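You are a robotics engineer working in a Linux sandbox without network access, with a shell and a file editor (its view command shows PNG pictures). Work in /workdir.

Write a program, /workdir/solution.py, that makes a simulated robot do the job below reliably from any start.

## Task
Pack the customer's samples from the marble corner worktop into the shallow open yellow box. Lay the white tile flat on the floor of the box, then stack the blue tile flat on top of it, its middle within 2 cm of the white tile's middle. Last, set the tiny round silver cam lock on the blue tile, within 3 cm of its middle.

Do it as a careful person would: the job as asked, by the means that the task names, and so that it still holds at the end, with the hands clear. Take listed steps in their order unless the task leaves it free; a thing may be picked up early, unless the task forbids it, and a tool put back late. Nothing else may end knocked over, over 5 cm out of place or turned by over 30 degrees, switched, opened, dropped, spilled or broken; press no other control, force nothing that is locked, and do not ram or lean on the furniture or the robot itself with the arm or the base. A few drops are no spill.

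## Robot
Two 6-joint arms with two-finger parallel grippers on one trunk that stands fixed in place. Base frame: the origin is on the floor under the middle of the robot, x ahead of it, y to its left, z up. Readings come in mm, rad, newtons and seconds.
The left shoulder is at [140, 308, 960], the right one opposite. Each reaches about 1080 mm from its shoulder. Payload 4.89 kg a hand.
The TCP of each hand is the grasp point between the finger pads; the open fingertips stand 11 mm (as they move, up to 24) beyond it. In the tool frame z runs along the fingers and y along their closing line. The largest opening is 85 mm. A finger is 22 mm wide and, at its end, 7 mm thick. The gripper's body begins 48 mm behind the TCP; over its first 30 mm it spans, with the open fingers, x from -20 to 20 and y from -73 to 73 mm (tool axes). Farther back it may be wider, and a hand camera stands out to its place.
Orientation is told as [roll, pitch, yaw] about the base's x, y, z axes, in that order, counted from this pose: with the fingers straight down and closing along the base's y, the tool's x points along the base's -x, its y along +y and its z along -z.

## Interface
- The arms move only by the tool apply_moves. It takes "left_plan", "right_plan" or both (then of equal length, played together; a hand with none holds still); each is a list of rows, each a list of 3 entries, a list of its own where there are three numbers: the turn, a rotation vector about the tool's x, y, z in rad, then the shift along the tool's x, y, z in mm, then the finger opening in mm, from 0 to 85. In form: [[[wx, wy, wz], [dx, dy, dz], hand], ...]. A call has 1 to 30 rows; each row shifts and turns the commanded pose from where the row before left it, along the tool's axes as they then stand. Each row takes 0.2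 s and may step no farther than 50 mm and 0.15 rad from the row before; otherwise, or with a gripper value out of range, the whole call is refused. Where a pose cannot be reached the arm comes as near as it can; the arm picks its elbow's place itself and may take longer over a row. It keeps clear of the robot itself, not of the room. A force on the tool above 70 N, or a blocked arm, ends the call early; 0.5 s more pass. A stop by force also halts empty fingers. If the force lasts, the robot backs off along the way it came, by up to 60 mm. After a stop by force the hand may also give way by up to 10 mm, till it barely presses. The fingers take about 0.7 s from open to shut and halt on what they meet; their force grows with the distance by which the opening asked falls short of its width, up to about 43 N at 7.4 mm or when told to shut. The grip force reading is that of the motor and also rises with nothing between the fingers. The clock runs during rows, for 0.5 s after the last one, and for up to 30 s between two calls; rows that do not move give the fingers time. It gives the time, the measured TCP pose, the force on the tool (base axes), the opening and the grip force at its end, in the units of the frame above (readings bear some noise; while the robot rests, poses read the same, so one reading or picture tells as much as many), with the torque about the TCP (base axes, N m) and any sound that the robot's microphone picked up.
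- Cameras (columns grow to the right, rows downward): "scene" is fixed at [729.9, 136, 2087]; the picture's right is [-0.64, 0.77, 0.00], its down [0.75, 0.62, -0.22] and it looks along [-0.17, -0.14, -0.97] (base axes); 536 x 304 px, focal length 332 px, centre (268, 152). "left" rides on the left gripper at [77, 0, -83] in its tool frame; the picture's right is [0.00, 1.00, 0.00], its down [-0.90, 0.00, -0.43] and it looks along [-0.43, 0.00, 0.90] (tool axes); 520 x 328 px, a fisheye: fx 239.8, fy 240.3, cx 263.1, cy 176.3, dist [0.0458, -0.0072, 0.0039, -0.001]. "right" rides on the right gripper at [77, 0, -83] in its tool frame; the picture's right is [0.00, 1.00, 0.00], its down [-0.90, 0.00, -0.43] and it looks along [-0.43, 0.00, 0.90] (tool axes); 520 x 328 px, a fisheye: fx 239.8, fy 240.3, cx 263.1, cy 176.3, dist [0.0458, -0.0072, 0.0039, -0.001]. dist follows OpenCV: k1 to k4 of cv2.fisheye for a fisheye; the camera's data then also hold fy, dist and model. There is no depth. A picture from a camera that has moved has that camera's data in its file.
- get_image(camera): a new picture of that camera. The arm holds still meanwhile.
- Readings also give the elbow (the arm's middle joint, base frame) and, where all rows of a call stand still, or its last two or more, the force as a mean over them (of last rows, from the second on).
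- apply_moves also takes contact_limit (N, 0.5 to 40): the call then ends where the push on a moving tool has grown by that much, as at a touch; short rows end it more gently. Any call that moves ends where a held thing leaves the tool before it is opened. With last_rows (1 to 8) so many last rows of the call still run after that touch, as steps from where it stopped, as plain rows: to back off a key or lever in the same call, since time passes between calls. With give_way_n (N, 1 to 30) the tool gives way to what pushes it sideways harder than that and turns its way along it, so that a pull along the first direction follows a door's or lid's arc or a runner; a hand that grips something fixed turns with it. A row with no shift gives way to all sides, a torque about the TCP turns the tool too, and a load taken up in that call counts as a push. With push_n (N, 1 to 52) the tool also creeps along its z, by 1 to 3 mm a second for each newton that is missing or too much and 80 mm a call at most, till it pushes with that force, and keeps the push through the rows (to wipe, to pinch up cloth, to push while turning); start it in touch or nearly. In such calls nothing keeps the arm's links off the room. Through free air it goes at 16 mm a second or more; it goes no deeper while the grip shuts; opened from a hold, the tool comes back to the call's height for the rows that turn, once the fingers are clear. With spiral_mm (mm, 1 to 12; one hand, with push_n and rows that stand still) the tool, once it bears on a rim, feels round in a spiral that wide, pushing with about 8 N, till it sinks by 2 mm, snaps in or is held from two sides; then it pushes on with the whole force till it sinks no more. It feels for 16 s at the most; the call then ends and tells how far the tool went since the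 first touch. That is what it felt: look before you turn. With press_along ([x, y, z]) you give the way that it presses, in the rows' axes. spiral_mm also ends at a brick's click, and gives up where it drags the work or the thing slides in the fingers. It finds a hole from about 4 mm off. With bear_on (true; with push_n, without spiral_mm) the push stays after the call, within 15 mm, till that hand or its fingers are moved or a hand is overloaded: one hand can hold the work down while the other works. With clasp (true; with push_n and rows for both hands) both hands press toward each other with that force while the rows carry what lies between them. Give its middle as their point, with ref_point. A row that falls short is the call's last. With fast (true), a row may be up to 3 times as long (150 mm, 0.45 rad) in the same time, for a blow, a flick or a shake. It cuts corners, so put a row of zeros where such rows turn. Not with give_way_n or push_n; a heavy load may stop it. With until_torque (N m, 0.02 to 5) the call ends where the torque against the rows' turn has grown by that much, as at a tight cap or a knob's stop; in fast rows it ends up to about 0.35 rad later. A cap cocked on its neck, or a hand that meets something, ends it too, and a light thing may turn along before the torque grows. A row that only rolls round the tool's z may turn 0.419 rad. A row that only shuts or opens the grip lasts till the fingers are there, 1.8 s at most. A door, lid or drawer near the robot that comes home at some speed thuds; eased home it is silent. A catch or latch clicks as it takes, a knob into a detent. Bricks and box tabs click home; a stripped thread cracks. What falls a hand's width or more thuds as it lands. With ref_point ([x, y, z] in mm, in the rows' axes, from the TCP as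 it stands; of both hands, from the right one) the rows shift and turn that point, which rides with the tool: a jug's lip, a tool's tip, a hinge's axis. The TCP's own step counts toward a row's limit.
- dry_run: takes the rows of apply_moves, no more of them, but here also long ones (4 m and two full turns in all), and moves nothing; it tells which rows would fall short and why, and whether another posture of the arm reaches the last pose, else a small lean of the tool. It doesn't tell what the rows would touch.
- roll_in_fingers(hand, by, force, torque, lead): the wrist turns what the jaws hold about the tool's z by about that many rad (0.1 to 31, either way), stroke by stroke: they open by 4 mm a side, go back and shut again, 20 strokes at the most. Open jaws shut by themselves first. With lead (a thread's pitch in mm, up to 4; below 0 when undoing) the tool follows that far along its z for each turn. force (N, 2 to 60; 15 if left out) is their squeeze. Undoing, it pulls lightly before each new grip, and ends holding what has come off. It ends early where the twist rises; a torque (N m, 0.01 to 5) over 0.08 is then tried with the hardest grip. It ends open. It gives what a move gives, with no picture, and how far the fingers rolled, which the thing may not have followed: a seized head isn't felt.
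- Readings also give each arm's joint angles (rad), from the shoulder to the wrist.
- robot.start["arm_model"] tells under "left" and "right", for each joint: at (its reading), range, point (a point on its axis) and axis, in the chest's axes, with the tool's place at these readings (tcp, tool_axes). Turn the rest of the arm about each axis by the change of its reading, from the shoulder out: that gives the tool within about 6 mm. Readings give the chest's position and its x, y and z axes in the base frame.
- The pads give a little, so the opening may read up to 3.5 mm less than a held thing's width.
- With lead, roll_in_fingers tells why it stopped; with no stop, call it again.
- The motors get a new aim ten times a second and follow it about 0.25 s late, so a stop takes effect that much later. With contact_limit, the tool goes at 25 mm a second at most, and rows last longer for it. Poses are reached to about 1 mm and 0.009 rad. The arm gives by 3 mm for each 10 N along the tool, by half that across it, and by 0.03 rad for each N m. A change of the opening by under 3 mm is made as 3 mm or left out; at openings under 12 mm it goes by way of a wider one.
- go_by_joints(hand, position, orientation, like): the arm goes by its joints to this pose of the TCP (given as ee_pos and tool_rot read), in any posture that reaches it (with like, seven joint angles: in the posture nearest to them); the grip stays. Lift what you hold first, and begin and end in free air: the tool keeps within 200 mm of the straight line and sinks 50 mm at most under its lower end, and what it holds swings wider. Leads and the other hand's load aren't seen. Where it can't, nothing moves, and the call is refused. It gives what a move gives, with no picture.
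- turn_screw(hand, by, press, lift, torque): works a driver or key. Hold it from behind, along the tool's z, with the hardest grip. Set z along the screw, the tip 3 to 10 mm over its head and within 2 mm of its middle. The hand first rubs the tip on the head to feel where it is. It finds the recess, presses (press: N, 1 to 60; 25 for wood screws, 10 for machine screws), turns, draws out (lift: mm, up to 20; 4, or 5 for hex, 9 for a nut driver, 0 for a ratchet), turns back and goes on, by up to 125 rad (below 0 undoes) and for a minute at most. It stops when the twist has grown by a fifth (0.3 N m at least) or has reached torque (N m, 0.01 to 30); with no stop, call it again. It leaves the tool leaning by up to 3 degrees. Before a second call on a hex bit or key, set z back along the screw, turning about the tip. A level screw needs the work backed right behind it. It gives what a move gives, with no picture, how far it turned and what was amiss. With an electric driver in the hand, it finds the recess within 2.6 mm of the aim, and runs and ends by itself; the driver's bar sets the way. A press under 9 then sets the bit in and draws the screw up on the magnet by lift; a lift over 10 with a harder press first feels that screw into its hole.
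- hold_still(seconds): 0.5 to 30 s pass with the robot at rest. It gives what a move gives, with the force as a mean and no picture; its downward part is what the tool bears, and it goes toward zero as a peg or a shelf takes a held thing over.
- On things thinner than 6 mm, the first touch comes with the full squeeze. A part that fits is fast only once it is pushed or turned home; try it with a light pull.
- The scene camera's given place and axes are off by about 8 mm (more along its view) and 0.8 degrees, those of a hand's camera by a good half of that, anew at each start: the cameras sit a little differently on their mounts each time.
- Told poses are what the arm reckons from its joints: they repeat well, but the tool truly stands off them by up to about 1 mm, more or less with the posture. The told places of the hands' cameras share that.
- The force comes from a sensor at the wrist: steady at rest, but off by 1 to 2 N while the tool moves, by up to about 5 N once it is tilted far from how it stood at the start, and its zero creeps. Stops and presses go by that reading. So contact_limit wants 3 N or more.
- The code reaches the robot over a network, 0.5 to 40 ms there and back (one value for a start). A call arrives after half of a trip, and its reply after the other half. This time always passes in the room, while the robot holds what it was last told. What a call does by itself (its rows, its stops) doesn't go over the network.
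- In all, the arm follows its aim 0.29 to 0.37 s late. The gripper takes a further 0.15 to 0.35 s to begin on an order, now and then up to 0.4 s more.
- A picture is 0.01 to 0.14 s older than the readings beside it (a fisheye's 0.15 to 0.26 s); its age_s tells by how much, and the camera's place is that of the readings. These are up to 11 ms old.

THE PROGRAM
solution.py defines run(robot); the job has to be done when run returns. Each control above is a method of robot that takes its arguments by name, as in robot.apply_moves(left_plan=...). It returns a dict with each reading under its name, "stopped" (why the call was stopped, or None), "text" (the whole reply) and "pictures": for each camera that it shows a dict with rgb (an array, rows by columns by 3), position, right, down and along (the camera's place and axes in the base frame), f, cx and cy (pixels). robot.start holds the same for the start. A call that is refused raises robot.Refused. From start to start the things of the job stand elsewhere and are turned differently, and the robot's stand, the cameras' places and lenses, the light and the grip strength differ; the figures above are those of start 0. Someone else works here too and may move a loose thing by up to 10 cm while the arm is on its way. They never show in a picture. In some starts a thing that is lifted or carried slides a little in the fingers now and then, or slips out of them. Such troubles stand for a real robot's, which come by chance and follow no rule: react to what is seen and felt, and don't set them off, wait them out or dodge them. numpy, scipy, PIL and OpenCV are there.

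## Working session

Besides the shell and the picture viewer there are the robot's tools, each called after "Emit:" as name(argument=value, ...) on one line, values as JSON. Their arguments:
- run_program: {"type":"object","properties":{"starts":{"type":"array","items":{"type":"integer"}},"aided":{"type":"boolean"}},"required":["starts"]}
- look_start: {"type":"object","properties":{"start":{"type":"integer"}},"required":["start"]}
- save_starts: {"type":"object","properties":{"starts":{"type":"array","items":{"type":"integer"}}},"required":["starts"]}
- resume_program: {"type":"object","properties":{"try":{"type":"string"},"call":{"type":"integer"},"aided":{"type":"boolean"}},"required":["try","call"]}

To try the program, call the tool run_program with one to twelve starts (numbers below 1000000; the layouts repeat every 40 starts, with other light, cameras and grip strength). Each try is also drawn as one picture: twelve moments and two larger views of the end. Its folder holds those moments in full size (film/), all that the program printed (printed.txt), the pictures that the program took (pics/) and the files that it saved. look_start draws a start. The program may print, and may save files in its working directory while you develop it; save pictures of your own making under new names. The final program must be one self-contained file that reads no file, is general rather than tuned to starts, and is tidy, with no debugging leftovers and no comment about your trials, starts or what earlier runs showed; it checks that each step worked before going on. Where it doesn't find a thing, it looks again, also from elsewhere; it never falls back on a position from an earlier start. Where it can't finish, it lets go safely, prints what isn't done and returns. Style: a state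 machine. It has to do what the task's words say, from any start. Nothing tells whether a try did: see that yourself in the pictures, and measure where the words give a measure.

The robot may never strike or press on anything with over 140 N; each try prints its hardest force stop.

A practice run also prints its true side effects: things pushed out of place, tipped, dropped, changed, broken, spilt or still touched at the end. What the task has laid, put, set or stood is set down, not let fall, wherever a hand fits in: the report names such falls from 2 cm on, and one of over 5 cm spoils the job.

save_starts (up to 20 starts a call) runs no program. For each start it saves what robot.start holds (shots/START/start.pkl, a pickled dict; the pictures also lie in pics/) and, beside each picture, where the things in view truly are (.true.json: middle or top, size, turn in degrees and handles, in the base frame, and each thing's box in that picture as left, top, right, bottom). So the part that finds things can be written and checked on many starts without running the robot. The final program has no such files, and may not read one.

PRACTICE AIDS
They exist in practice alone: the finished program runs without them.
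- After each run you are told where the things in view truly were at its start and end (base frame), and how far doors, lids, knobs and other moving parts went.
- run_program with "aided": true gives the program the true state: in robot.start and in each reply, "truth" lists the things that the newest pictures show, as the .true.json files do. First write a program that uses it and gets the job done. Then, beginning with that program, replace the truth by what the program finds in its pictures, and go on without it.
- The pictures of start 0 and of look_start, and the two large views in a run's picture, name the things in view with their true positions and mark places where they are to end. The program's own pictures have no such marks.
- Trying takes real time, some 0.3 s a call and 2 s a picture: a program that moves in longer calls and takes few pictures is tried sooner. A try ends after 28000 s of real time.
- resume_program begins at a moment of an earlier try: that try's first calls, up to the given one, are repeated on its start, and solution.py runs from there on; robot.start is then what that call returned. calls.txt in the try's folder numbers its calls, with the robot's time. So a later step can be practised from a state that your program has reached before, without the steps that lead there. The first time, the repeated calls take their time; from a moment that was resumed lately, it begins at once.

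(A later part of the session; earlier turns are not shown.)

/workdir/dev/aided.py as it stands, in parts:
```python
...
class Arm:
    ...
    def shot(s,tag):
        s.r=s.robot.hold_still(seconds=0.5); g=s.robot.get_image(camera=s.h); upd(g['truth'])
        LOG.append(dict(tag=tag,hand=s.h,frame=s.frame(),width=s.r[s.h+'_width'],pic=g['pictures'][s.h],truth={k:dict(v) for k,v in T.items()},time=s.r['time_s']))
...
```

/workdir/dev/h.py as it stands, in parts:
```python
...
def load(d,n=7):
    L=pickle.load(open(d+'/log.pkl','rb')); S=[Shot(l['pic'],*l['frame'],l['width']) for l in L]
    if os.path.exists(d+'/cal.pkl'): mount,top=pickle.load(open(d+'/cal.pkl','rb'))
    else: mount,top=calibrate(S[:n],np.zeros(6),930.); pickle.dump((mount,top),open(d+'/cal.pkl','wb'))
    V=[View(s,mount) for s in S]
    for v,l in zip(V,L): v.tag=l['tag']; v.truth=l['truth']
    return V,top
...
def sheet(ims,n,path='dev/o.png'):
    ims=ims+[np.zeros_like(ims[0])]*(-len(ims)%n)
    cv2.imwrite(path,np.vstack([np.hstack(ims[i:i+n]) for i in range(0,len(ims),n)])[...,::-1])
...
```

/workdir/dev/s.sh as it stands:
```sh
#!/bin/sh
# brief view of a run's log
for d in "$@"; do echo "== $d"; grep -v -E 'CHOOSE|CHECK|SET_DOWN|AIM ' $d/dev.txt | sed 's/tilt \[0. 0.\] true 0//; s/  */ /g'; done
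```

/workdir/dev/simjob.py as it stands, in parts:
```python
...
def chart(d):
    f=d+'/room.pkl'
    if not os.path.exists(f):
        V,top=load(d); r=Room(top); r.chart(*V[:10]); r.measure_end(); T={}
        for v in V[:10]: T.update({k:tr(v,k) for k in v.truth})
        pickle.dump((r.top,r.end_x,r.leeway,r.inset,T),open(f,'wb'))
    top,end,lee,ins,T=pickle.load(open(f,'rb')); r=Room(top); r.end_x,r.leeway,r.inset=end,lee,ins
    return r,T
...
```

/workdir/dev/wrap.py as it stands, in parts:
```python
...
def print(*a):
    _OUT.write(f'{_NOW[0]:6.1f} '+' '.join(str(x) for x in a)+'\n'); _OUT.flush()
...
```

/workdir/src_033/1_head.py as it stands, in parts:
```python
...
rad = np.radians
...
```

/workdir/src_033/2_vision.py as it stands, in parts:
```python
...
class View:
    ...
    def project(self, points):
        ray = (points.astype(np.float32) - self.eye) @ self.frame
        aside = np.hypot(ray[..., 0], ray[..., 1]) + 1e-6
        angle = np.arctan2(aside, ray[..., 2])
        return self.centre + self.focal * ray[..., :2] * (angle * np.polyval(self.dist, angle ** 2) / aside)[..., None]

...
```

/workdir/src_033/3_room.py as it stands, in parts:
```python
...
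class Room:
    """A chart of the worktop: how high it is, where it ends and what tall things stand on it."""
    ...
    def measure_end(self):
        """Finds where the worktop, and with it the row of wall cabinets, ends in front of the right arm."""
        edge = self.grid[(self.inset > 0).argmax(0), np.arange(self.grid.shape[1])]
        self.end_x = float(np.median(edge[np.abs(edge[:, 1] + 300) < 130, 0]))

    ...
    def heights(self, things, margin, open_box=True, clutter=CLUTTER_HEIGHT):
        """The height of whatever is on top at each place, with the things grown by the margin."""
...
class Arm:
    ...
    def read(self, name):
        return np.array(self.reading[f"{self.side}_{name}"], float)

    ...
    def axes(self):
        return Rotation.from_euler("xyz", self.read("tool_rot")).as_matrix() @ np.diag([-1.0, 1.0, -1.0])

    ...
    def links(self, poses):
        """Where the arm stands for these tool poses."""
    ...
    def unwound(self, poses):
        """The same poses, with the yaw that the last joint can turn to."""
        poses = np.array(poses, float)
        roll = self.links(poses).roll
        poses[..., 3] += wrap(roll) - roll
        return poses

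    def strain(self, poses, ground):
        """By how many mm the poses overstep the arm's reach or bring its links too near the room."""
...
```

```bash
cd /workdir; dev/s.sh runs/034_start99 | cut -c1-150;  dev/s.sh runs/034_start139 | grep -v -E "find (box|blue)|LOCATE|PUSH" | cut -c1-150 | head -70
```

```text
== runs/034_start99
 0.0 PREPARE 
 5.4 SURVEY 
 38.5 find box v9 n10 0.90 [ 707.7 -258.6 932. ] err [1. 1.3 2.5] 0.2 
 38.5 find white tile v9 n10 0.33 [1031.7 37.4 932. ] err [ 0.8 -2.2 2. ] -0.1 
 38.5 find blue tile v9 n10 0.64 [860.3 -16.2 932. ] err [-0.7 -1.2 2. ] 0.2 
 38.5 find cam lock v9 n10 0.66 [ 767. -422.9 932. ] err [0.9 1. 2. ] 0.0 
 38.5 LOCATE WHITE 
 63.5 find white tile v10 n1 0.74 [1032.4 37.5 932. ] err [ 0.6 -1.6 2. ] -0.6 
 63.5 PUSH WHITE 
 63.5 push right [-45. -15.] -141.0 (55, True) tilt 47.0 cost now 29.8 expect [996.6 3.7 76. ]
 71.1 feel False F 0.1 -0.3 above end; pose [1035.2 -14. 956.9] [-143.9 47.2]
 78.2 truth white [1034.0, 38.0, 934.0] -> [1125.0, 16.0, 934.0] 173.0 tilt 0
 78.2 find box v11 n1 0.60 [ 708.6 -258.7 932. ] err [0.2 1.8 2.5] 0.5 
 83.6 find white tile v12 n1 0.58 [1122.1 14.9 932. ] err [ 1.4 -2.7 2. ] 0.0 
 86.1 find white tile v13 n2 0.65 [1122.1 15. 932. ] err [ 1.4 -2.7 2. ] 0.1 
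 93.3 find blue tile v14 n1 0.76 [860.7 -16. 932. ] err [-0.3 -1. 2. ] 0.2 
 93.3 LOCATE WHITE 
 100.3 find white tile v15 n1 0.61 [1122.4 15.1 932. ] err [ 1.3 -2.5 2. ] 0.0 
 100.3 PUSH WHITE 
 100.3 GRASP WHITE 
 100.3 FINISH WHITE 
 108.1 Not packed as asked: white tile, blue tile, cam lock.
== runs/034_start139
 0.0 PREPARE 
 5.7 SURVEY 
 39.7 find white tile v9 n10 0.24 [1031.2 36.9 932.3] err [ 1.3 -2.7 2.3] -0.2 
 39.7 find cam lock v9 n10 0.65 [ 766.7 -421.6 932.3] err [ 1.4 -0.2 2.3] 0.0 
 64.0 find white tile v10 n1 0.64 [1031.5 35.8 932.3] err [ 2.4 -2.3 2.3] -0.3 
 64.0 push right [-45. -15.] -140.0 (55, True) tilt 47.0 cost now 29.8 expect [996. 1.9 76.3]
 71.2 feel False F -0.7 -0.5 above end; pose [1035.5 -15.3 957. ] [-144.5 47.3]
 78.3 truth white [1034.0, 38.0, 934.0] -> [1109.0, 12.0, 934.0] 179.0 tilt 0
 83.1 find white tile v12 n1 0.55 [1105.2 10.4 932.3] err [ 1.7 -3.8 2.3] 0.5 
 85.5 find white tile v13 n2 0.59 [1106. 10.2 932.3] err [ 1.9 -3. 2.3] -0.0 
 99.5 find white tile v15 n1 0.51 [1106.8 9.7 932.3] err [ 2.3 -2.2 2.3] -0.7 
 99.5 push left [65. 27.] 178.0 (85, True) tilt 52.0 cost now 38.3 expect [1039.5 21.5 104.7]
 116.3 feel True F 1.2 4.5 above end; pose [1071.8 81.8 961.1] [148.4 52.1]
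 120.1 SHORT left [987.1 84.3 968.7 2.6 0.9] [-0.7 -0.5 -7. 0. -0. ]
 129.8 truth white [1109.0, 12.0, 934.0] -> [1041.0, 22.0, 934.0] -168.0 tilt 0
 134.2 find white tile v17 n1 0.58 [1038.8 20.7 932.3] err [ 0.9 -2.4 2.3] 1.9 
 147.1 find white tile v19 n1 0.66 [1039.2 20. 932.3] err [ 1.5 -2.1 2.3] 1.1 
 147.1 push right [-65. 27.] 148.0 (85, True) tilt 47.0 cost now 33.5 expect [988.3 58.5 84.9]
 164.6 feel True F 0.0 3.4 above end; pose [1018. -48.8 960.9] [176.1 46.9]
 168.4 SHORT right [946.9 -5.3 968.7 3.1 0.8] [-1.8 1.4 -7.8 0. -0. ]
 172.3 truth white [1041.0, 22.0, 934.0] -> [976.0, 64.0, 934.0] -172.0 tilt 0
 182.5 find white tile v21 n1 0.64 [974.5 61.4 932.3] err [ 2.4 -1.8 2.3] 1.0 
 195.1 find white tile v23 n1 0.66 [974.8 60. 932.3] err [ 3.8 -1.7 2.3] 0.4 
 195.1 push left [60.1 37.5] 8.0 (85, False) tilt 35.0 cost now 28.2 expect [1026.3 55.3 68.3]
 208.8 feel True F 1.1 4.6 above end; pose [905. 114.4 955.7] [135.3 35.1]
 224.1 truth white [976.0, 64.0, 934.0] -> [1026.0, 58.0, 934.0] 158.0 tilt 0
 228.7 find white tile v25 n1 0.55 [1023.2 54.7 932.3] err [ 4.1 -1.4 2.3] -0.8 
 242.2 find white tile v27 n1 0.63 [1022.9 54.5 932.3] err [ 4.4 -1.6 2.3] -0.2 
 242.2 push left [ 75. -22.3] -92.0 (30, False) tilt 47.0 cost now 25.7 expect [1014.4 31.2 60.5]
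 257.1 feel False F -0.1 -0.0 above end; pose [1064.9 143.3 949.5] [150.4 47.2]
 270.6 truth white [1026.0, 58.0, 934.0] -> [1014.0, 33.0, 934.0] 152.0 tilt 0
 274.6 find white tile v29 n1 0.75 [1012.5 29.4 932.3] err [3.8 0.4 2.3] 0.4 
 287.3 find white tile v31 n1 0.69 [1013.2 30.3 932.3] err [2.8 0.5 2.3] 0.7 
 287.3 push left [75. 0.] -97.0 (15, False) tilt 47.0 cost now 22.9 expect [1008.9 16.7 60.7]
 302.7 feel True F 0.6 4.7 above end; pose [1043.6 125.6 954.2] [137. 46.9]
 316.4 truth white [1014.0, 33.0, 934.0] -> [1009.0, 19.0, 934.0] 151.0 tilt 0
 320.2 find white tile v33 n1 0.67 [1006.7 15.5 932.3] err [ 4.2 -0.4 2.3] 0.8 
 332.9 find white tile v35 n1 0.68 [1006. 15.5 932.3] err [ 4.5 -1. 2.3] 0.1 
 332.9 push left [ 65. -27.] -96.0 (85, True) tilt 55.0 cost now 21.7 expect [987. -53.9 46.6]
 347.2 feel True F 1.1 4.3 above end; pose [1050.2 66.7 960.2] [147.7 55.3]
 351.0 SHORT left [1040.7 -14.6 968.3 2.6 1. ] [-0.7 -3.6 -7.9 0. -0. ]
 360.8 truth white [1009.0, 19.0, 934.0] -> [999.0, -60.0, 934.0] 150.0 tilt 0
 365.1 find white tile v37 n1 0.64 [997.4 -61.9 932.3] err [ 2.5 -0.4 2.3] 1.0 
 377.8 find white tile v39 n1 0.64 [996.7 -62.1 932.3] err [ 3. -1. 2.3] 0.9 
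 377.8 push left [75. 0.] -119.0 (85, False) tilt 47.0 cost now 22.0 expect [ 955.3 -136.4 60.9]
 392.2 feel True F 1.6 4.6 above end; pose [1036.1 28.8 954.1] [143.5 47.2]
 408.1 truth white [999.0, -60.0, 934.0] -> [956.0, -134.0, 934.0] 150.0 tilt 0
 414.0 find white tile v41 n1 0.57 [ 954.5 -136.8 932.3] err [3.1 0.1 2.3] 0.3 
 422.1 find white tile v43 n1 0.51 [ 955.1 -134.7 932.3] err [ 1.1 -0.5 2.3] 0.3 
 422.1 GRASP WHITE 
 426.5 feel False F 2.0 0.8 above end; pose [ 952.6 -139.2 943.4] [ 60.3 -19.9]
 428.7 CARRY WHITE 
 439.0 feel True F -1.0 7.2 above end; pose [ 703.6 -260.6 953.8] [ 27.2 -20.3]
 446.3 truth white [709.0, -258.0, 982.0] -> [707.0, -258.0, 938.0] 117.0 tilt 0
 446.3 find white tile v45 n1 0.43 [ 706.3 -257.3 936.3] err [ 0.3 -1. 2.3] -0.7 
 452.5 GRASP BLUE 
 457.0 feel False F 2.3 0.8 above end; pose [845.8 -16.1 940.2] [0.1 0.1]
 459.2 CARRY BLUE 
 461.5 STOP row 2 (right hand): the held thing left the tool; t [845.6, -15.3, 960.2] [-0.1 0.1 0.1] w 59.9 was 75.3 F [-0.4, -0.4, -0.1]
 461.5 The blue tile slipped out of the fingers.
 461.5 RECOVER BLUE 
 466.1 find white tile v47 n1 0.63 [ 706.9 -257.8 936.3] err [-0. -0.2 2.3] 0.4 
 472.8 GRASP BLUE 
 477.3 feel False F 1.0 0.7 above end; pose [845.3 -15.5 940.1] [0.3 0.2]
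 479.7 CARRY BLUE 
 490.3 feel True F 0.1 7.7 above end; pose [ 694.2 -264.1 959.5] [27. -0.5]
 497.4 truth blue [708.0, -257.0, 983.0] -> [708.0, -256.0, 946.0] -63.0 tilt 0
 503.7 find cam lock v52 n1 0.71 [ 767. -422.3 932.3] err [1. 0.4 2.3] 0.0 
 506.2 inspect v53 True 0.88 0.44 up True 180.0 err [-0.2 0.3 2.3] 0.0 
```

View /workdir/runs/034_start99/film.png

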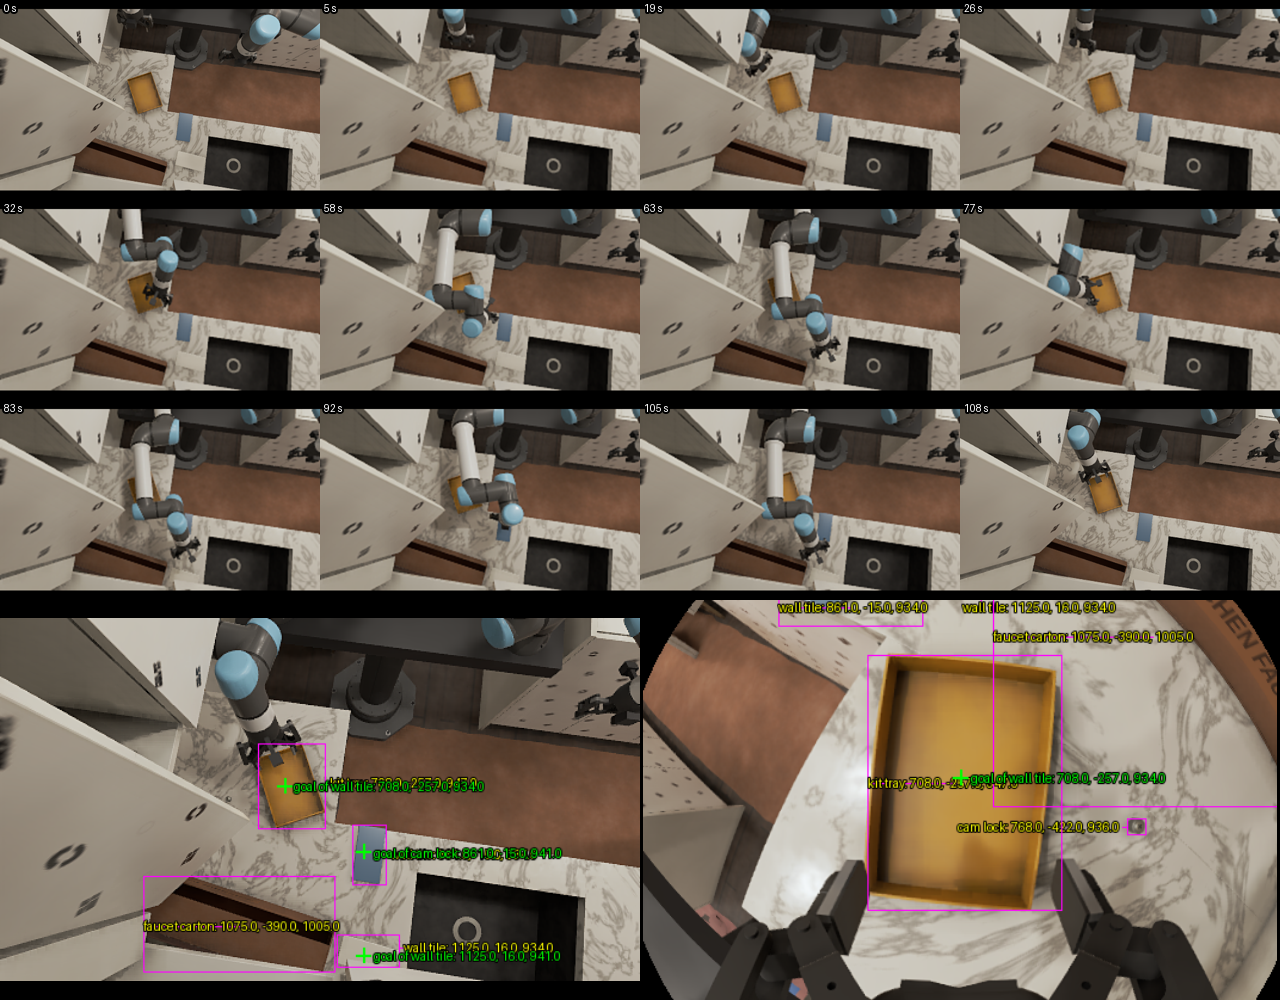

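Emit:
run_program(starts=[131,132,133,134,135,136,137,138,160,161,162,163], aided=true)

```text
start 131: the program ran to its end; ended at 148 s after 99 calls; force stops 0; side effects: none; picture: runs/035_start131/film.png
truly, at the start (base frame, mm): wall tile middle [940.0, 76.0, 934.0], turned -96.0 degrees; kit tray top [691.0, -342.0, 934.0], turned -166.0 degrees; wall tile middle [786.0, -154.0, 934.0], turned -90.0 degrees; cam lock middle [599.0, -183.0, 936.0], turned 33.0 degrees; kit tray middle [691.0, -342.0, 947.0], turned -166.0 degrees
truly, at the end (base frame, mm): wall tile middle [689.0, -344.0, 938.0], turned 104.0 degrees; kit tray top [691.0, -342.0, 934.0], turned -166.0 degrees; wall tile middle [690.0, -344.0, 946.0], turned -76.0 degrees; cam lock middle [690.0, -344.0, 956.0], turned 47.0 degrees; kit tray middle [691.0, -342.0, 947.0], turned -166.0 degrees; left base top drawer middle [597.0, -344.0, 787.0], slid to 0.0 (shut 0.0, open 380.0); faucet carton middle [1042.0, -349.0, 1005.0], turned 171.0 degrees
truly, parts that move: left base top drawer slides from 0 (shut) to 380 (open) mm: 0 at the start, 0 to 0 on the way, 0 at the end
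Both tiles and the cam lock are packed. | cpu 21 MB 311 pushes 0 surveys 1 end 462.0

start 132: the program ran to its end; ended at 171 s after 114 calls; force stops 0; side effects: none; picture: runs/035_start132/film.png
truly, at the start (base frame, mm): wall tile middle [851.0, 97.0, 934.0], turned -4.0 degrees; kit tray top [794.0, -311.0, 934.0], turned -1.0 degrees; wall tile middle [934.0, -56.0, 934.0], turned -90.0 degrees
truly, at the end (base frame, mm): wall tile middle [798.0, -312.0, 938.0], turned -91.0 degrees; kit tray top [794.0, -311.0, 934.0], turned -1.0 degrees; wall tile middle [803.0, -312.0, 946.0], turned -91.0 degrees; cam lock middle [804.0, -312.0, 956.0], turned 56.0 degrees; kit tray middle [794.0, -311.0, 947.0], turned -1.0 degrees; faucet carton middle [1042.0, -422.0, 1005.0], turned 171.0 degrees; left base top drawer middle [598.0, -343.0, 787.0], slid to 0.0 (shut 0.0, open 380.0)
truly, parts that move: left base top drawer slides from 0 (shut) to 380 (open) mm: 0 at the start, 0 to 0 on the way, 0 at the end; right sink cupboard door turns from 0 (shut) to 100 (open) degrees: 0 at the start, 0 to 0 on the way, 0 at the end
The fingers didn't get hold of the blue tile. / Both tiles and the cam lock are packed. | cpu 23 MB 310 pushes 0 surveys 1 end 464.0

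start 133: the program ran to its end; ended at 225 s after 150 calls; force stops 0; side effects: none; picture: runs/035_start133/film.png
truly, at the start (base frame, mm): wall tile middle [844.0, 52.0, 934.0], turned 171.0 degrees; kit tray top [639.0, -343.0, 934.0], turned 179.0 degrees; wall tile middle [785.0, -161.0, 934.0], turned -90.0 degrees; cam lock middle [697.0, -244.0, 936.0], turned -163.0 degrees; kit tray middle [639.0, -343.0, 947.0], turned 179.0 degrees
truly, at the end (base frame, mm): wall tile middle [638.0, -342.0, 938.0], turned 89.0 degrees; kit tray top [639.0, -343.0, 934.0], turned 179.0 degrees; wall tile middle [639.0, -340.0, 946.0], turned -91.0 degrees; cam lock middle [639.0, -341.0, 956.0], turned -163.0 degrees; kit tray middle [639.0, -343.0, 947.0], turned 179.0 degrees; left base top drawer middle [598.0, -343.0, 787.0], slid to 0.0 (shut 0.0, open 380.0); faucet carton middle [1042.0, -351.0, 1005.0], turned 171.0 degrees
truly, parts that move: left base top drawer slides from 0 (shut) to 380 (open) mm: 0 at the start, 0 to 0 on the way, 0 at the end; right sink cupboard door turns from 0 (shut) to 100 (open) degrees: 0 at the start, 0 to 0 on the way, 0 at the end; left base middle drawer slides from 0 (shut) to 380 (open) mm: 0 at the start, 0 to 0 on the way, 0 at the end
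A finger came down on the blue tile or on something b / The blue tile slipped out of the fingers. / Both tiles and the cam lock are packed. | cpu 28 MB 315 pushes 0 surveys 1 end 462.0

start 134: the program ran to its end; ended at 183 s after 115 calls; force stops 0; side effects: none; picture: runs/035_start134/film.png
truly, at the start (base frame, mm): wall tile middle [833.0, 43.0, 934.0], turned 159.0 degrees; kit tray top [561.0, -418.0, 934.0], turned 127.0 degrees; wall tile middle [862.0, -118.0, 934.0], turned -90.0 degrees; cam lock middle [800.0, -209.0, 936.0], turned -105.0 degrees; kit tray middle [561.0, -418.0, 947.0], turned 127.0 degrees
truly, at the end (base frame, mm): wall tile middle [561.0, -419.0, 938.0], turned -143.0 degrees; kit tray top [561.0, -418.0, 934.0], turned 127.0 degrees; wall tile middle [561.0, -418.0, 946.0], turned -143.0 degrees; cam lock middle [560.0, -419.0, 956.0], turned -96.0 degrees; kit tray middle [561.0, -418.0, 947.0], turned 127.0 degrees; left base top drawer middle [598.0, -343.0, 787.0], slid to 0.0 (shut 0.0, open 380.0)
truly, parts that move: left base top drawer slides from 0 (shut) to 380 (open) mm: 0 at the start, 0 to 0 on the way, 0 at the end
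A finger came down on the white tile or on something  / Both tiles and the cam lock are packed. | cpu 23 MB 311 pushes 0 surveys 1 end 462.0

start 135: the program ran to its end; ended at 215 s after 121 calls; force stops 0; side effects: none; picture: runs/035_start135/film.png
truly, at the start (base frame, mm): wall tile middle [949.0, 27.0, 934.0], turned -138.0 degrees; kit tray top [650.0, -376.0, 934.0], turned -78.0 degrees; wall tile middle [630.0, -151.0, 934.0], turned -90.0 degrees; cam lock middle [511.0, -443.0, 936.0], turned -130.0 degrees; kit tray middle [650.0, -376.0, 947.0], turned -78.0 degrees
truly, at the end (base frame, mm): wall tile middle [651.0, -376.0, 938.0], turned -168.0 degrees; kit tray top [650.0, -376.0, 934.0], turned -78.0 degrees; wall tile middle [652.0, -378.0, 946.0], turned -167.0 degrees; cam lock middle [650.0, -380.0, 956.0], turned -117.0 degrees; kit tray middle [650.0, -376.0, 947.0], turned -78.0 degrees; faucet carton middle [995.0, -390.0, 1005.0], turned 171.0 degrees; left base top drawer middle [498.0, -343.0, 787.0], slid to 0.0 (shut 0.0, open 380.0)
truly, parts that move: left base top drawer slides from 0 (shut) to 380 (open) mm: 0 at the start, 0 to 0 on the way, 0 at the end; left base middle drawer slides from 0 (shut) to 380 (open) mm: 0 at the start, 0 to 0 on the way, 0 at the end
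   SHORT left [957.7 102.4 975.9   2.4   0.3] [ 2.5   / Both tiles and the cam lock are packed. | cpu 27 MB 310 pushes 1 surveys 1 end 364.0

start 136: the program ran to its end; ended at 154 s after 96 calls; force stops 0; side effects: none; picture: runs/035_start136/film.png
truly, at the start (base frame, mm): wall tile middle [905.0, 48.0, 934.0], turned 108.0 degrees; kit tray top [546.0, -226.0, 934.0], turned 159.0 degrees; wall tile middle [802.0, -159.0, 934.0], turned -90.0 degrees; cam lock middle [668.0, -390.0, 936.0], turned -14.0 degrees; kit tray middle [546.0, -226.0, 947.0], turned 159.0 degrees
truly, at the end (base frame, mm): wall tile middle [548.0, -228.0, 938.0], turned 68.0 degrees; kit tray top [546.0, -226.0, 934.0], turned 159.0 degrees; wall tile middle [549.0, -229.0, 946.0], turned -111.0 degrees; cam lock middle [550.0, -231.0, 956.0], turned -4.0 degrees; kit tray middle [546.0, -226.0, 947.0], turned 159.0 degrees; left base top drawer middle [598.0, -343.0, 787.0], slid to 0.0 (shut 0.0, open 380.0)
truly, parts that move: left base top drawer slides from 0 (shut) to 380 (open) mm: 0 at the start, 0 to 0 on the way, 0 at the end
Both tiles and the cam lock are packed. | cpu 21 MB 313 pushes 0 surveys 1 end 462.0

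start 137: the program ran to its end; ended at 153 s after 97 calls; force stops 0; side effects: none; picture: runs/035_start137/film.png
truly, at the start (base frame, mm): wall tile middle [909.0, 67.0, 934.0], turned -114.0 degrees; kit tray top [645.0, -412.0, 934.0], turned 115.0 degrees; wall tile middle [953.0, -183.0, 934.0], turned -90.0 degrees; cam lock middle [807.0, -158.0, 936.0], turned 171.0 degrees; kit tray middle [645.0, -412.0, 947.0], turned 115.0 degrees
truly, at the end (base frame, mm): kit tray top [645.0, -412.0, 934.0], turned 115.0 degrees; wall tile middle [645.0, -416.0, 946.0], turned -155.0 degrees; cam lock middle [645.0, -414.0, 956.0], turned 174.0 degrees; kit tray middle [645.0, -412.0, 947.0], turned 115.0 degrees; left base top drawer middle [597.0, -344.0, 787.0], slid to 0.0 (shut 0.0, open 380.0); hinge plate middle [795.0, -448.0, 1412.0], turned -176.0 degrees; hinge plate middle [797.0, -516.0, 1412.0], turned -180.0 degrees; electrical box middle [870.0, -478.0, 1438.0], turned 177.0 degrees
truly, parts that move: left base top drawer slides from 0 (shut) to 380 (open) mm: 0 at the start, 0 to 0 on the way, 0 at the end
Both tiles and the cam lock are packed. | cpu 21 MB 311 pushes 0 surveys 1 end 460.0

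start 138: the program ran to its end; ended at 154 s after 102 calls; force stops 0; side effects: unit wall d door is still touched; picture: runs/035_start138/film.png
truly, at the start (base frame, mm): wall tile middle [964.0, 36.0, 934.0], turned -82.0 degrees; kit tray top [475.0, -219.0, 934.0], turned 172.0 degrees; wall tile middle [717.0, -276.0, 934.0], turned -90.0 degrees; cam lock middle [665.0, -459.0, 936.0], turned -112.0 degrees; kit tray middle [475.0, -219.0, 947.0], turned 172.0 degrees; left base top drawer middle [498.0, -343.0, 787.0], slid to 0.0 (shut 0.0, open 380.0); hinge plate middle [695.0, -448.0, 1412.0], turned -176.0 degrees
truly, at the end (base frame, mm): kit tray top [475.0, -219.0, 934.0], turned 172.0 degrees; wall tile middle [477.0, -217.0, 946.0], turned -98.0 degrees; cam lock middle [615.0, -406.0, 936.0], turned -107.0 degrees; faucet carton middle [1010.0, -390.0, 1005.0], turned 171.0 degrees; left base top drawer middle [498.0, -343.0, 787.0], slid to 0.0 (shut 0.0, open 380.0); kit tray middle [475.0, -219.0, 947.0], turned 172.0 degrees; hinge plate middle [695.0, -448.0, 1412.0], turned -176.0 degrees
truly, parts that move: left base top drawer slides from 0 (shut) to 380 (open) mm: 0 at the start, 0 to 0 on the way, 0 at the end
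A move in LOCATE failed: stopped in row 3 (right hand / A move in RECOVER failed: stopped in row 2 (right han / A move in RECOVER failed: stopped in row 3 (right han / A move in RECOVER failed: stopped in row 3 (right han / The hand couldn't draw back all the way: stopped in r / Not packed as asked: cam lock. | cpu 18 MB 312 pushes 0 surveys 1 end 362.0

start 160: the program ran to its end; ended at 297 s after 197 calls; force stops 0; side effects: none; picture: runs/035_start160/film.png
truly, at the start (base frame, mm): wall tile middle [895.0, 3.0, 934.0], turned 66.0 degrees; kit tray top [591.0, -308.0, 934.0], turned 62.0 degrees; wall tile middle [794.0, -235.0, 934.0], turned -90.0 degrees; cam lock middle [788.0, -474.0, 936.0], turned 30.0 degrees; kit tray middle [591.0, -308.0, 947.0], turned 62.0 degrees
truly, at the end (base frame, mm): kit tray top [591.0, -308.0, 934.0], turned 62.0 degrees; wall tile middle [593.0, -309.0, 946.0], turned -28.0 degrees; cam lock middle [592.0, -311.0, 956.0], turned 47.0 degrees; kit tray middle [591.0, -308.0, 947.0], turned 62.0 degrees; left base top drawer middle [598.0, -343.0, 787.0], slid to 0.0 (shut 0.0, open 380.0); hinge plate middle [795.0, -448.0, 1412.0], turned -176.0 degrees; faucet carton middle [1042.0, -425.0, 1005.0], turned 171.0 degrees
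truly, parts that move: left base top drawer slides from 0 (shut) to 380 (open) mm: 0 at the start, 0 to 0 on the way, 0 at the end; left base middle drawer slides from 0 (shut) to 380 (open) mm: 0 at the start, 0 to 0 on the way, 0 at the end
The white tile slipped out of the fingers. / The blue tile slipped out of the fingers. / The cam lock slipped out of the fingers. / Both tiles and the cam lock are packed. | cpu 34 MB 310 pushes 0 surveys 1 end 464.0

start 161: the program ran to its end; ended at 212 s after 144 calls; force stops 0; side effects: none; picture: runs/035_start161/film.png
truly, at the start (base frame, mm): wall tile middle [820.0, 72.0, 934.0], turned -90.0 degrees; kit tray top [509.0, -397.0, 934.0], turned -141.0 degrees; wall tile middle [659.0, -152.0, 934.0], turned -90.0 degrees; cam lock middle [668.0, -296.0, 936.0], turned 169.0 degrees; kit tray middle [509.0, -397.0, 947.0], turned -141.0 degrees
truly, at the end (base frame, mm): wall tile middle [510.0, -395.0, 938.0], turned -51.0 degrees; kit tray top [509.0, -397.0, 934.0], turned -141.0 degrees; wall tile middle [511.0, -394.0, 946.0], turned -51.0 degrees; cam lock middle [511.0, -393.0, 956.0], turned -170.0 degrees; kit tray middle [509.0, -397.0, 947.0], turned -141.0 degrees; left base top drawer middle [548.0, -343.0, 787.0], slid to 0.0 (shut 0.0, open 380.0)
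truly, parts that move: left base top drawer slides from 0 (shut) to 380 (open) mm: 0 at the start, 0 to 0 on the way, 0 at the end; right sink cupboard door turns from 0 (shut) to 100 (open) degrees: 0 at the start, 0 to 0 on the way, 0 at the end
The blue tile slipped out of the fingers. / The blue tile slipped out of the fingers. / Both tiles and the cam lock are packed. | cpu 28 MB 313 pushes 0 surveys 1 end 384.0

start 162: the program ran to its end; ended at 159 s after 97 calls; force stops 0; side effects: none; picture: runs/035_start162/film.png
truly, at the start (base frame, mm): wall tile middle [930.0, 65.0, 934.0], turned 130.0 degrees; kit tray top [665.0, -436.0, 934.0], turned 137.0 degrees; wall tile middle [1001.0, -116.0, 934.0], turned -90.0 degrees; cam lock middle [865.0, -260.0, 936.0], turned 135.0 degrees; kit tray middle [665.0, -436.0, 947.0], turned 137.0 degrees; left base top drawer middle [648.0, -343.0, 787.0], slid to 0.0 (shut 0.0, open 380.0)
truly, at the end (base frame, mm): wall tile middle [667.0, -438.0, 938.0], turned 47.0 degrees; kit tray top [665.0, -436.0, 934.0], turned 137.0 degrees; wall tile middle [669.0, -442.0, 946.0], turned -132.0 degrees; cam lock middle [669.0, -442.0, 956.0], turned 123.0 degrees; kit tray middle [665.0, -436.0, 947.0], turned 137.0 degrees; left base top drawer middle [648.0, -343.0, 787.0], slid to 0.0 (shut 0.0, open 380.0); hinge plate middle [845.0, -448.0, 1412.0], turned -176.0 degrees; hinge plate middle [847.0, -515.0, 1412.0], turned -180.0 degrees; electrical box middle [921.0, -478.0, 1438.0], turned 177.0 degrees
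truly, parts that move: left base top drawer slides from 0 (shut) to 380 (open) mm: 0 at the start, 0 to 0 on the way, 0 at the end
Both tiles and the cam lock are packed. | cpu 21 MB 314 pushes 0 surveys 1 end 512.0

start 163: the program ran to its end; ended at 221 s after 141 calls; force stops 0; side effects: none; picture: runs/035_start163/film.png
truly, at the start (base frame, mm): wall tile middle [925.0, 47.0, 934.0], turned 63.0 degrees; kit tray top [448.0, -218.0, 934.0], turned 119.0 degrees; wall tile middle [750.0, -74.0, 934.0], turned -90.0 degrees; cam lock middle [639.0, -465.0, 936.0], turned 17.0 degrees; kit tray middle [448.0, -218.0, 947.0], turned 119.0 degrees; left base top drawer middle [498.0, -343.0, 787.0], slid to 0.0 (shut 0.0, open 380.0)
truly, at the end (base frame, mm): wall tile middle [449.0, -218.0, 938.0], turned 28.0 degrees; kit tray top [448.0, -218.0, 934.0], turned 119.0 degrees; wall tile middle [450.0, -218.0, 946.0], turned -151.0 degrees; cam lock middle [449.0, -219.0, 956.0], turned 0.0 degrees; kit tray middle [448.0, -218.0, 947.0], turned 119.0 degrees; left base top drawer middle [498.0, -343.0, 787.0], slid to 0.0 (shut 0.0, open 380.0)
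truly, parts that move: left base top drawer slides from 0 (shut) to 380 (open) mm: 0 at the start, 0 to 0 on the way, 0 at the end
A finger came down on the white tile or on something  / The cam lock slipped out of the fingers. / Both tiles and the cam lock are packed. | cpu 27 MB 312 pushes 0 surveys 1 end 364.0
```

```bash
cd /workdir; tail -40 runs/035_start138/dev.txt | cut -c1-260; tail -14 runs/035_start138/calls.txt; cat runs/035_start138/printed.txt
```

```text
  86.5 CHOOSE WHITE 
  86.5 LOCATE BLUE 
  93.5    find blue tile v13 n1 0.77 [ 716.7 -274.5  931.5] err [-0.3  1.5  1.5] 0.0 tilt [0. 0.] true 0
  93.5 GRASP BLUE 
  98.7    feel True F 0.4 2.5 above end; pose [ 717.  -274.9  941.1] [-0.1 -0.1]
 100.7 CARRY BLUE 
 106.0 AIM BLUE 
 107.1    held [-0.2 14.9 -0.2] err [-0.3  0.2  0.8] 0.3 tilt [-0.1  0. ] true 0 | box  SET_DOWN 0.78
 107.1 SET_DOWN BLUE 
 110.2    feel True F 0.3 6.1 above end; pose [ 476.5 -216.8  957.5] [-7.6 -0.3]
 112.7 CHECK BLUE 
 117.1    truth blue [477.0, -217.0, 983.0] -> [477.0, -217.0, 946.0] -98.0 tilt 0
 117.1    find box v15 n1 0.63 [ 474.4 -218.5  931.5] err [ 0.7 -0.4  2. ] 0.1 tilt [0. 0.] true 0
 117.1    find blue tile v15 n1 0.84 [ 477.2 -215.7  943.5] err [-0.   1.3  1.5] 0.5 tilt [0. 0.] true 0
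 117.1 CHOOSE BLUE 
 117.1 LOCATE CAM 
 123.1    find cam lock v16 n1 0.73 [ 664.6 -457.2  931.5] err [-1.   1.5  1.5] 0.0 tilt [0. 0.] true 0
 125.5    truth lock [665.0, -459.0, 936.0] -> [615.0, -406.0, 936.0] -107.0 tilt 0
 125.5    inspect v17 False 0.35 0.39 up True 0.0 err [ 62.4 -34.5   1.5] 0.0 tilt [0. 0.] true 0
 129.5    find cam lock v18 n2 0.31 [ 710.7 -552.9  931.5] err [ 134.5 -112.5    1.5] 0.0 tilt [0. 0.] true 0
 132.1    inspect v19 False 0.27 0.29 up True 0.0 err [ 134.5 -112.5    1.5] 0.0 tilt [0. 0.] true 0
 136.6    find cam lock v20 n2 0.28 [ 722.8 -499.2  931.5] err [130.3 -57.6   1.5] 0.0 tilt [0. 0.] true 0
 139.9    inspect v21 False 0.35 0.29 up True 0.0 err [130.3 -57.6   1.5] 0.0 tilt [0. 0.] true 0
 143.3    find cam lock v22 n2 0.22 [ 607.2 -519.1  931.5] err [  25.6 -110.4    1.5] 0.0 tilt [0. 0.] true 0
 144.6    STOP row 3 (right hand): the arm was blocked (upper arm  [727.9, -518.9, 999.9] [  0.1  11.7 -25.8] w 85.3 was None F [0.1, 0.4, 0.7]
 146.1    STOP row 3 (right hand): the arm was blocked (upper arm  [729.1, -517.3, 1000.7] [  0.   11.9 -26. ] w 85.3 was None F [0.4, 0.1, 0.7]
 146.1 A move in LOCATE failed: stopped in row 3 (right hand): the arm was blocked (upper arm on something outside); the commanded pose is now the measured one
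 146.1 RECOVER CAM 
 147.2    STOP row 2 (right hand): the arm was blocked (upper arm  [729.6, -517.0, 1011.1] [ -0.1  12.1 -26. ] w 85.3 was None F [0.9, 0.0, 0.6]
 148.2 A move in RECOVER failed: stopped in row 2 (right hand): the arm was blocked (upper arm on something outside); the commanded pose is now the measured one
 148.2 RECOVER CAM 
 149.3    STOP row 3 (right hand): the arm was blocked (upper arm  [729.6, -516.8, 1009.8] [ -0.1  12.1 -26. ] w 85.3 was None F [0.3, 0.0, 0.5]
 150.1 A move in RECOVER failed: stopped in row 3 (right hand): the arm was blocked (upper arm on something outside); the commanded pose is now the measured one
 150.1 RECOVER CAM 
 151.2    STOP row 3 (right hand): the arm was blocked (upper arm  [729.4, -515.7, 1008.8] [ -0.1  12.1 -26. ] w 85.3 was None F [0.5, 0.0, 0.6]
 152.0 A move in RECOVER failed: stopped in row 3 (right hand): the arm was blocked (upper arm on something outside); the commanded pose is now the measured one
 152.0 FINISH CAM 
 153.0    STOP row 3 (right hand): the arm was blocked (upper arm  [728.7, -514.9, 1008.3] [ -0.1  12.1 -26. ] w 85.3 was None F [0.6, 0.3, 0.3]
 153.8 The hand couldn't draw back all the way: stopped in row 3 (right hand): the arm was blocked (upper arm on something outside); the commanded pose is now the measured one
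 153.8 Not packed as asked: cam lock.
89 139.9 s get_image
90 142.3 s apply_moves
91 143.3 s hold_still
92 143.3 s get_image
93 144.6 s apply_moves
94 146.1 s apply_moves
95 147.2 s apply_moves
96 148.2 s apply_moves
97 149.3 s apply_moves
98 150.1 s apply_moves
99 151.2 s apply_moves
100 152.0 s apply_moves
101 153.0 s apply_moves
102 153.8 s apply_moves
A move in LOCATE failed: stopped in row 3 (right hand / A move in RECOVER failed: stopped in row 2 (right han / A move in RECOVER failed: stopped in row 3 (right han / A move in RECOVER failed: stopped in row 3 (right han / The hand couldn't draw back all the way: stopped in r / Not packed as asked: cam lock. | cpu 18 MB 312 pushes 0 surveys 1 end 362.0
```

View /workdir/runs/035_start138/film.png

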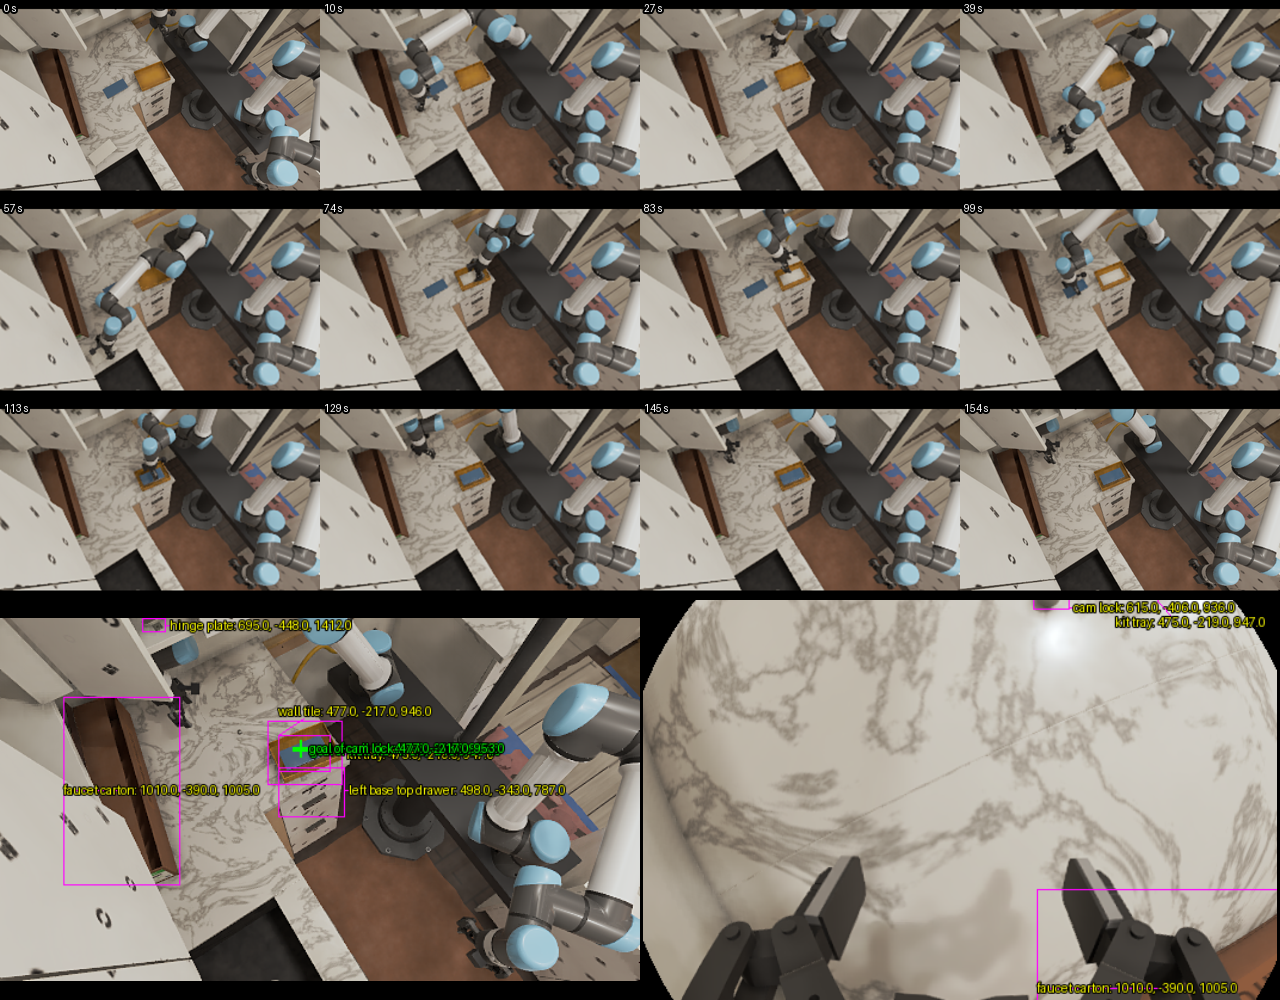

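```bash
cd /workdir; cat > /tmp/a.py <<'EOF'
exec(open('dev/h.py').read())
class R: Refused=KeyError; start=pickle.load(open('shots/0/start.pkl','rb'))
m=R.start['arm_model']['right']; print(np.array(m['point'])+R.start['chest position']); print(np.array(m['axis'])); print(m['at'])
a=Arm(R,'right'); print(a.base,a.upper_arm,a.forearm,a.offset,a.link,a.hand)
V,top=load('runs/035_start138'); room=Room(top); room.chart(*V[:10]); room.measure_end(); g=room.heights([],0)
def show(p):
    p=a.unwound(p); L=a.links(p); d=L.elbow-a.base; az=np.arctan2(d[1],d[0]); print((p*[1,1,1,57.3,57.3]).round(),'elbow',L.elbow.round(),'az',np.degrees(az).round(),'strain',a.strain(p,g).round(1))
for v in V[16:]:
    e=Rotation.from_matrix(v.shot.axes@np.diag([-1.,1,-1])).as_euler('xyz'); show(np.r_[v.shot.tcp,e[2],e[1]])
show(np.r_[727.9,-518.9,999.9,rad(-25.8),rad(11.7)]); show(np.r_[729.6,-517,1011,rad(-26),rad(12)])
ims=[]
for v in V[16:]:
    im=v.shot.picture['rgb'].copy(); u=v.project(np.array([[615,-406,936.]]))[0]; cv2.circle(im,tuple(u.round().astype(int).tolist()),18,(255,0,0),1); ims.append(cv2.resize(im,(390,246)))
sheet(ims,3)
EOF
python3 /tmp/a.py; grep -l "arm was blocked" runs/*/dev.txt runs/*/printed.txt 2>/dev/null; grep -h "arm was blocked" runs/0[0-2]*/dev.txt runs/03[0-4]*/dev.txt | cut -c1-200 | head -20
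```

```text
[[  59.9 -420.1  960.1]
 [  81.9 -283.9  960.1]
 [  81.9 -283.9  960.1]
 [-153.9 -378.5 1325.1]
 [ 221.7 -439.2 1419.5]
 [ 241.9 -313.8 1419.5]
 [ 340.5 -329.7 1319.4]]
[[ 0.    0.    1.  ]
 [ 0.16  0.99  0.  ]
 [ 0.    0.    0.  ]
 [ 0.16  0.99  0.  ]
 [-0.16 -0.99  0.  ]
 [-0.99  0.16  0.  ]
 [-0.    0.   -1.  ]]
[-0.16022, -0.53791, 0.0, 1.86541, 1.3261, 1.57027, -0.16197]
[  59.9 -420.1  960.1] 424.9891919359991 392.0099976977925 133.96836000000002 100.02412 242.04968
[ 663. -458. 1028.  -30.   -0.] elbow [ 166. -451. 1371.] az -16.0 strain 0.0
[ 730. -496.  959.  -30.   -0.] elbow [ 244. -480. 1338.] az -18.0 strain 0.0
[ 665. -458. 1027.   40.   -0.] elbow [ 167. -452. 1370.] az -16.0 strain 0.0
[ 749. -486.  959.   60.    0.] elbow [ 260. -480. 1330.] az -17.0 strain 0.0
[ 711. -553. 1012.  -30.   -0.] elbow [ 216. -487. 1350.] az -23.0 strain 0.0
[ 777. -554.  960.  -45.    0.] elbow [ 284. -507. 1310.] az -21.0 strain 0.0
[ 743. -511. 1023.  -30.   15.] elbow [ 293. -504. 1306.] az -20.0 strain 0.0
[ 728. -519. 1000.  -26.   12.] elbow [ 271. -498. 1321.] az -20.0 strain 0.0
[ 730. -517. 1011.  -26.   12.] elbow [ 272. -498. 1320.] az -20.0 strain 0.0
runs/007_start47/dev.txt
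runs/012_start7/dev.txt
runs/023_start5/dev.txt
runs/025_start18/dev.txt
runs/035_start138/dev.txt
runs/008_start47/printed.txt
runs/023_start5/printed.txt
runs/024_start5/printed.txt
STOP 28.4 stopped in row 14 (right hand): the arm was blocked; the commanded pose is now the measured one 85.2 -0.0001, 1.0]]
stopped in row 14 (right hand): the arm was blocked; the commanded pose is now the measured one
  89.2    STOP stopped in row 8 (right hand): the arm was blocked; the commanded pose is now the measured [697.1, -230.7, 998.6]
  89.2 A move in LOCATE failed: stopped in row 8 (right hand): the arm was blocked; the commanded pose is now the measured one
  92.3    STOP stopped in row 3 (right hand): the arm was blocked; the commanded pose is now the measured [686.0, -226.0, 994.8]
  92.3 A move in CHECK failed: stopped in row 3 (right hand): the arm was blocked; the commanded pose is now the measured one
  95.4    STOP stopped in row 3 (right hand): the arm was blocked; the commanded pose is now the measured [681.0, -221.7, 996.2]
  95.4 A move in CHECK failed: stopped in row 3 (right hand): the arm was blocked; the commanded pose is now the measured one
 106.3    STOP stopped in row 10 (right hand): the arm was blocked; the commanded pose is now the measure [684.6, -269.1, 995.0]
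 106.3 A move in CHECK failed: stopped in row 10 (right hand): the arm was blocked; the commanded pose is now the measured one
 109.3    STOP stopped in row 2 (right hand): the arm was blocked; the commanded pose is now the measured [682.3, -266.9, 993.2]
 109.3 A move in CHECK failed: stopped in row 2 (right hand): the arm was blocked; the commanded pose is now the measured one
 112.7    STOP stopped in row 2 (right hand): the arm was blocked; the commanded pose is now the measured [679.8, -265.2, 994.1]
 112.7 A move in CHECK failed: stopped in row 2 (right hand): the arm was blocked; the commanded pose is now the measured one
 222.8    STOP row 6 (right hand): the arm was blocked (forearm on [632.1, -487.3, 966.3] [   0.2   60.2 -179.9] w 36.4 was None F [0.1, 1.0, 1.3]
<run_path>.Blocked: stopped in row 6 (right hand): the arm was blocked (forearm on something outside); the commanded pose is now the measured one
 201.1    STOP row 5 (right hand): the arm was blocked (forearm on [749.4, -493.8, 979.6] [ -0.8  61.1 149.2] w 14.1 was 14.1 F [-0.9, 0.7, 5.1]
 201.1 A move in SET_DOWN failed: stopped in row 5 (right hand): the arm was blocked (forearm on something outside); the commanded pose is now the measured one
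 203.8    STOP row 7 (right hand): the arm was blocked (forearm on [750.1, -495.9, 982.0] [ -1.   61.9 148.4] w 14.1 was 14.1 F [-0.9, 0.4, 5.3]
 203.8 A move in RECOVER failed: stopped in row 7 (right hand): the arm was blocked (forearm on something outside); the commanded pose is now the measured one
```

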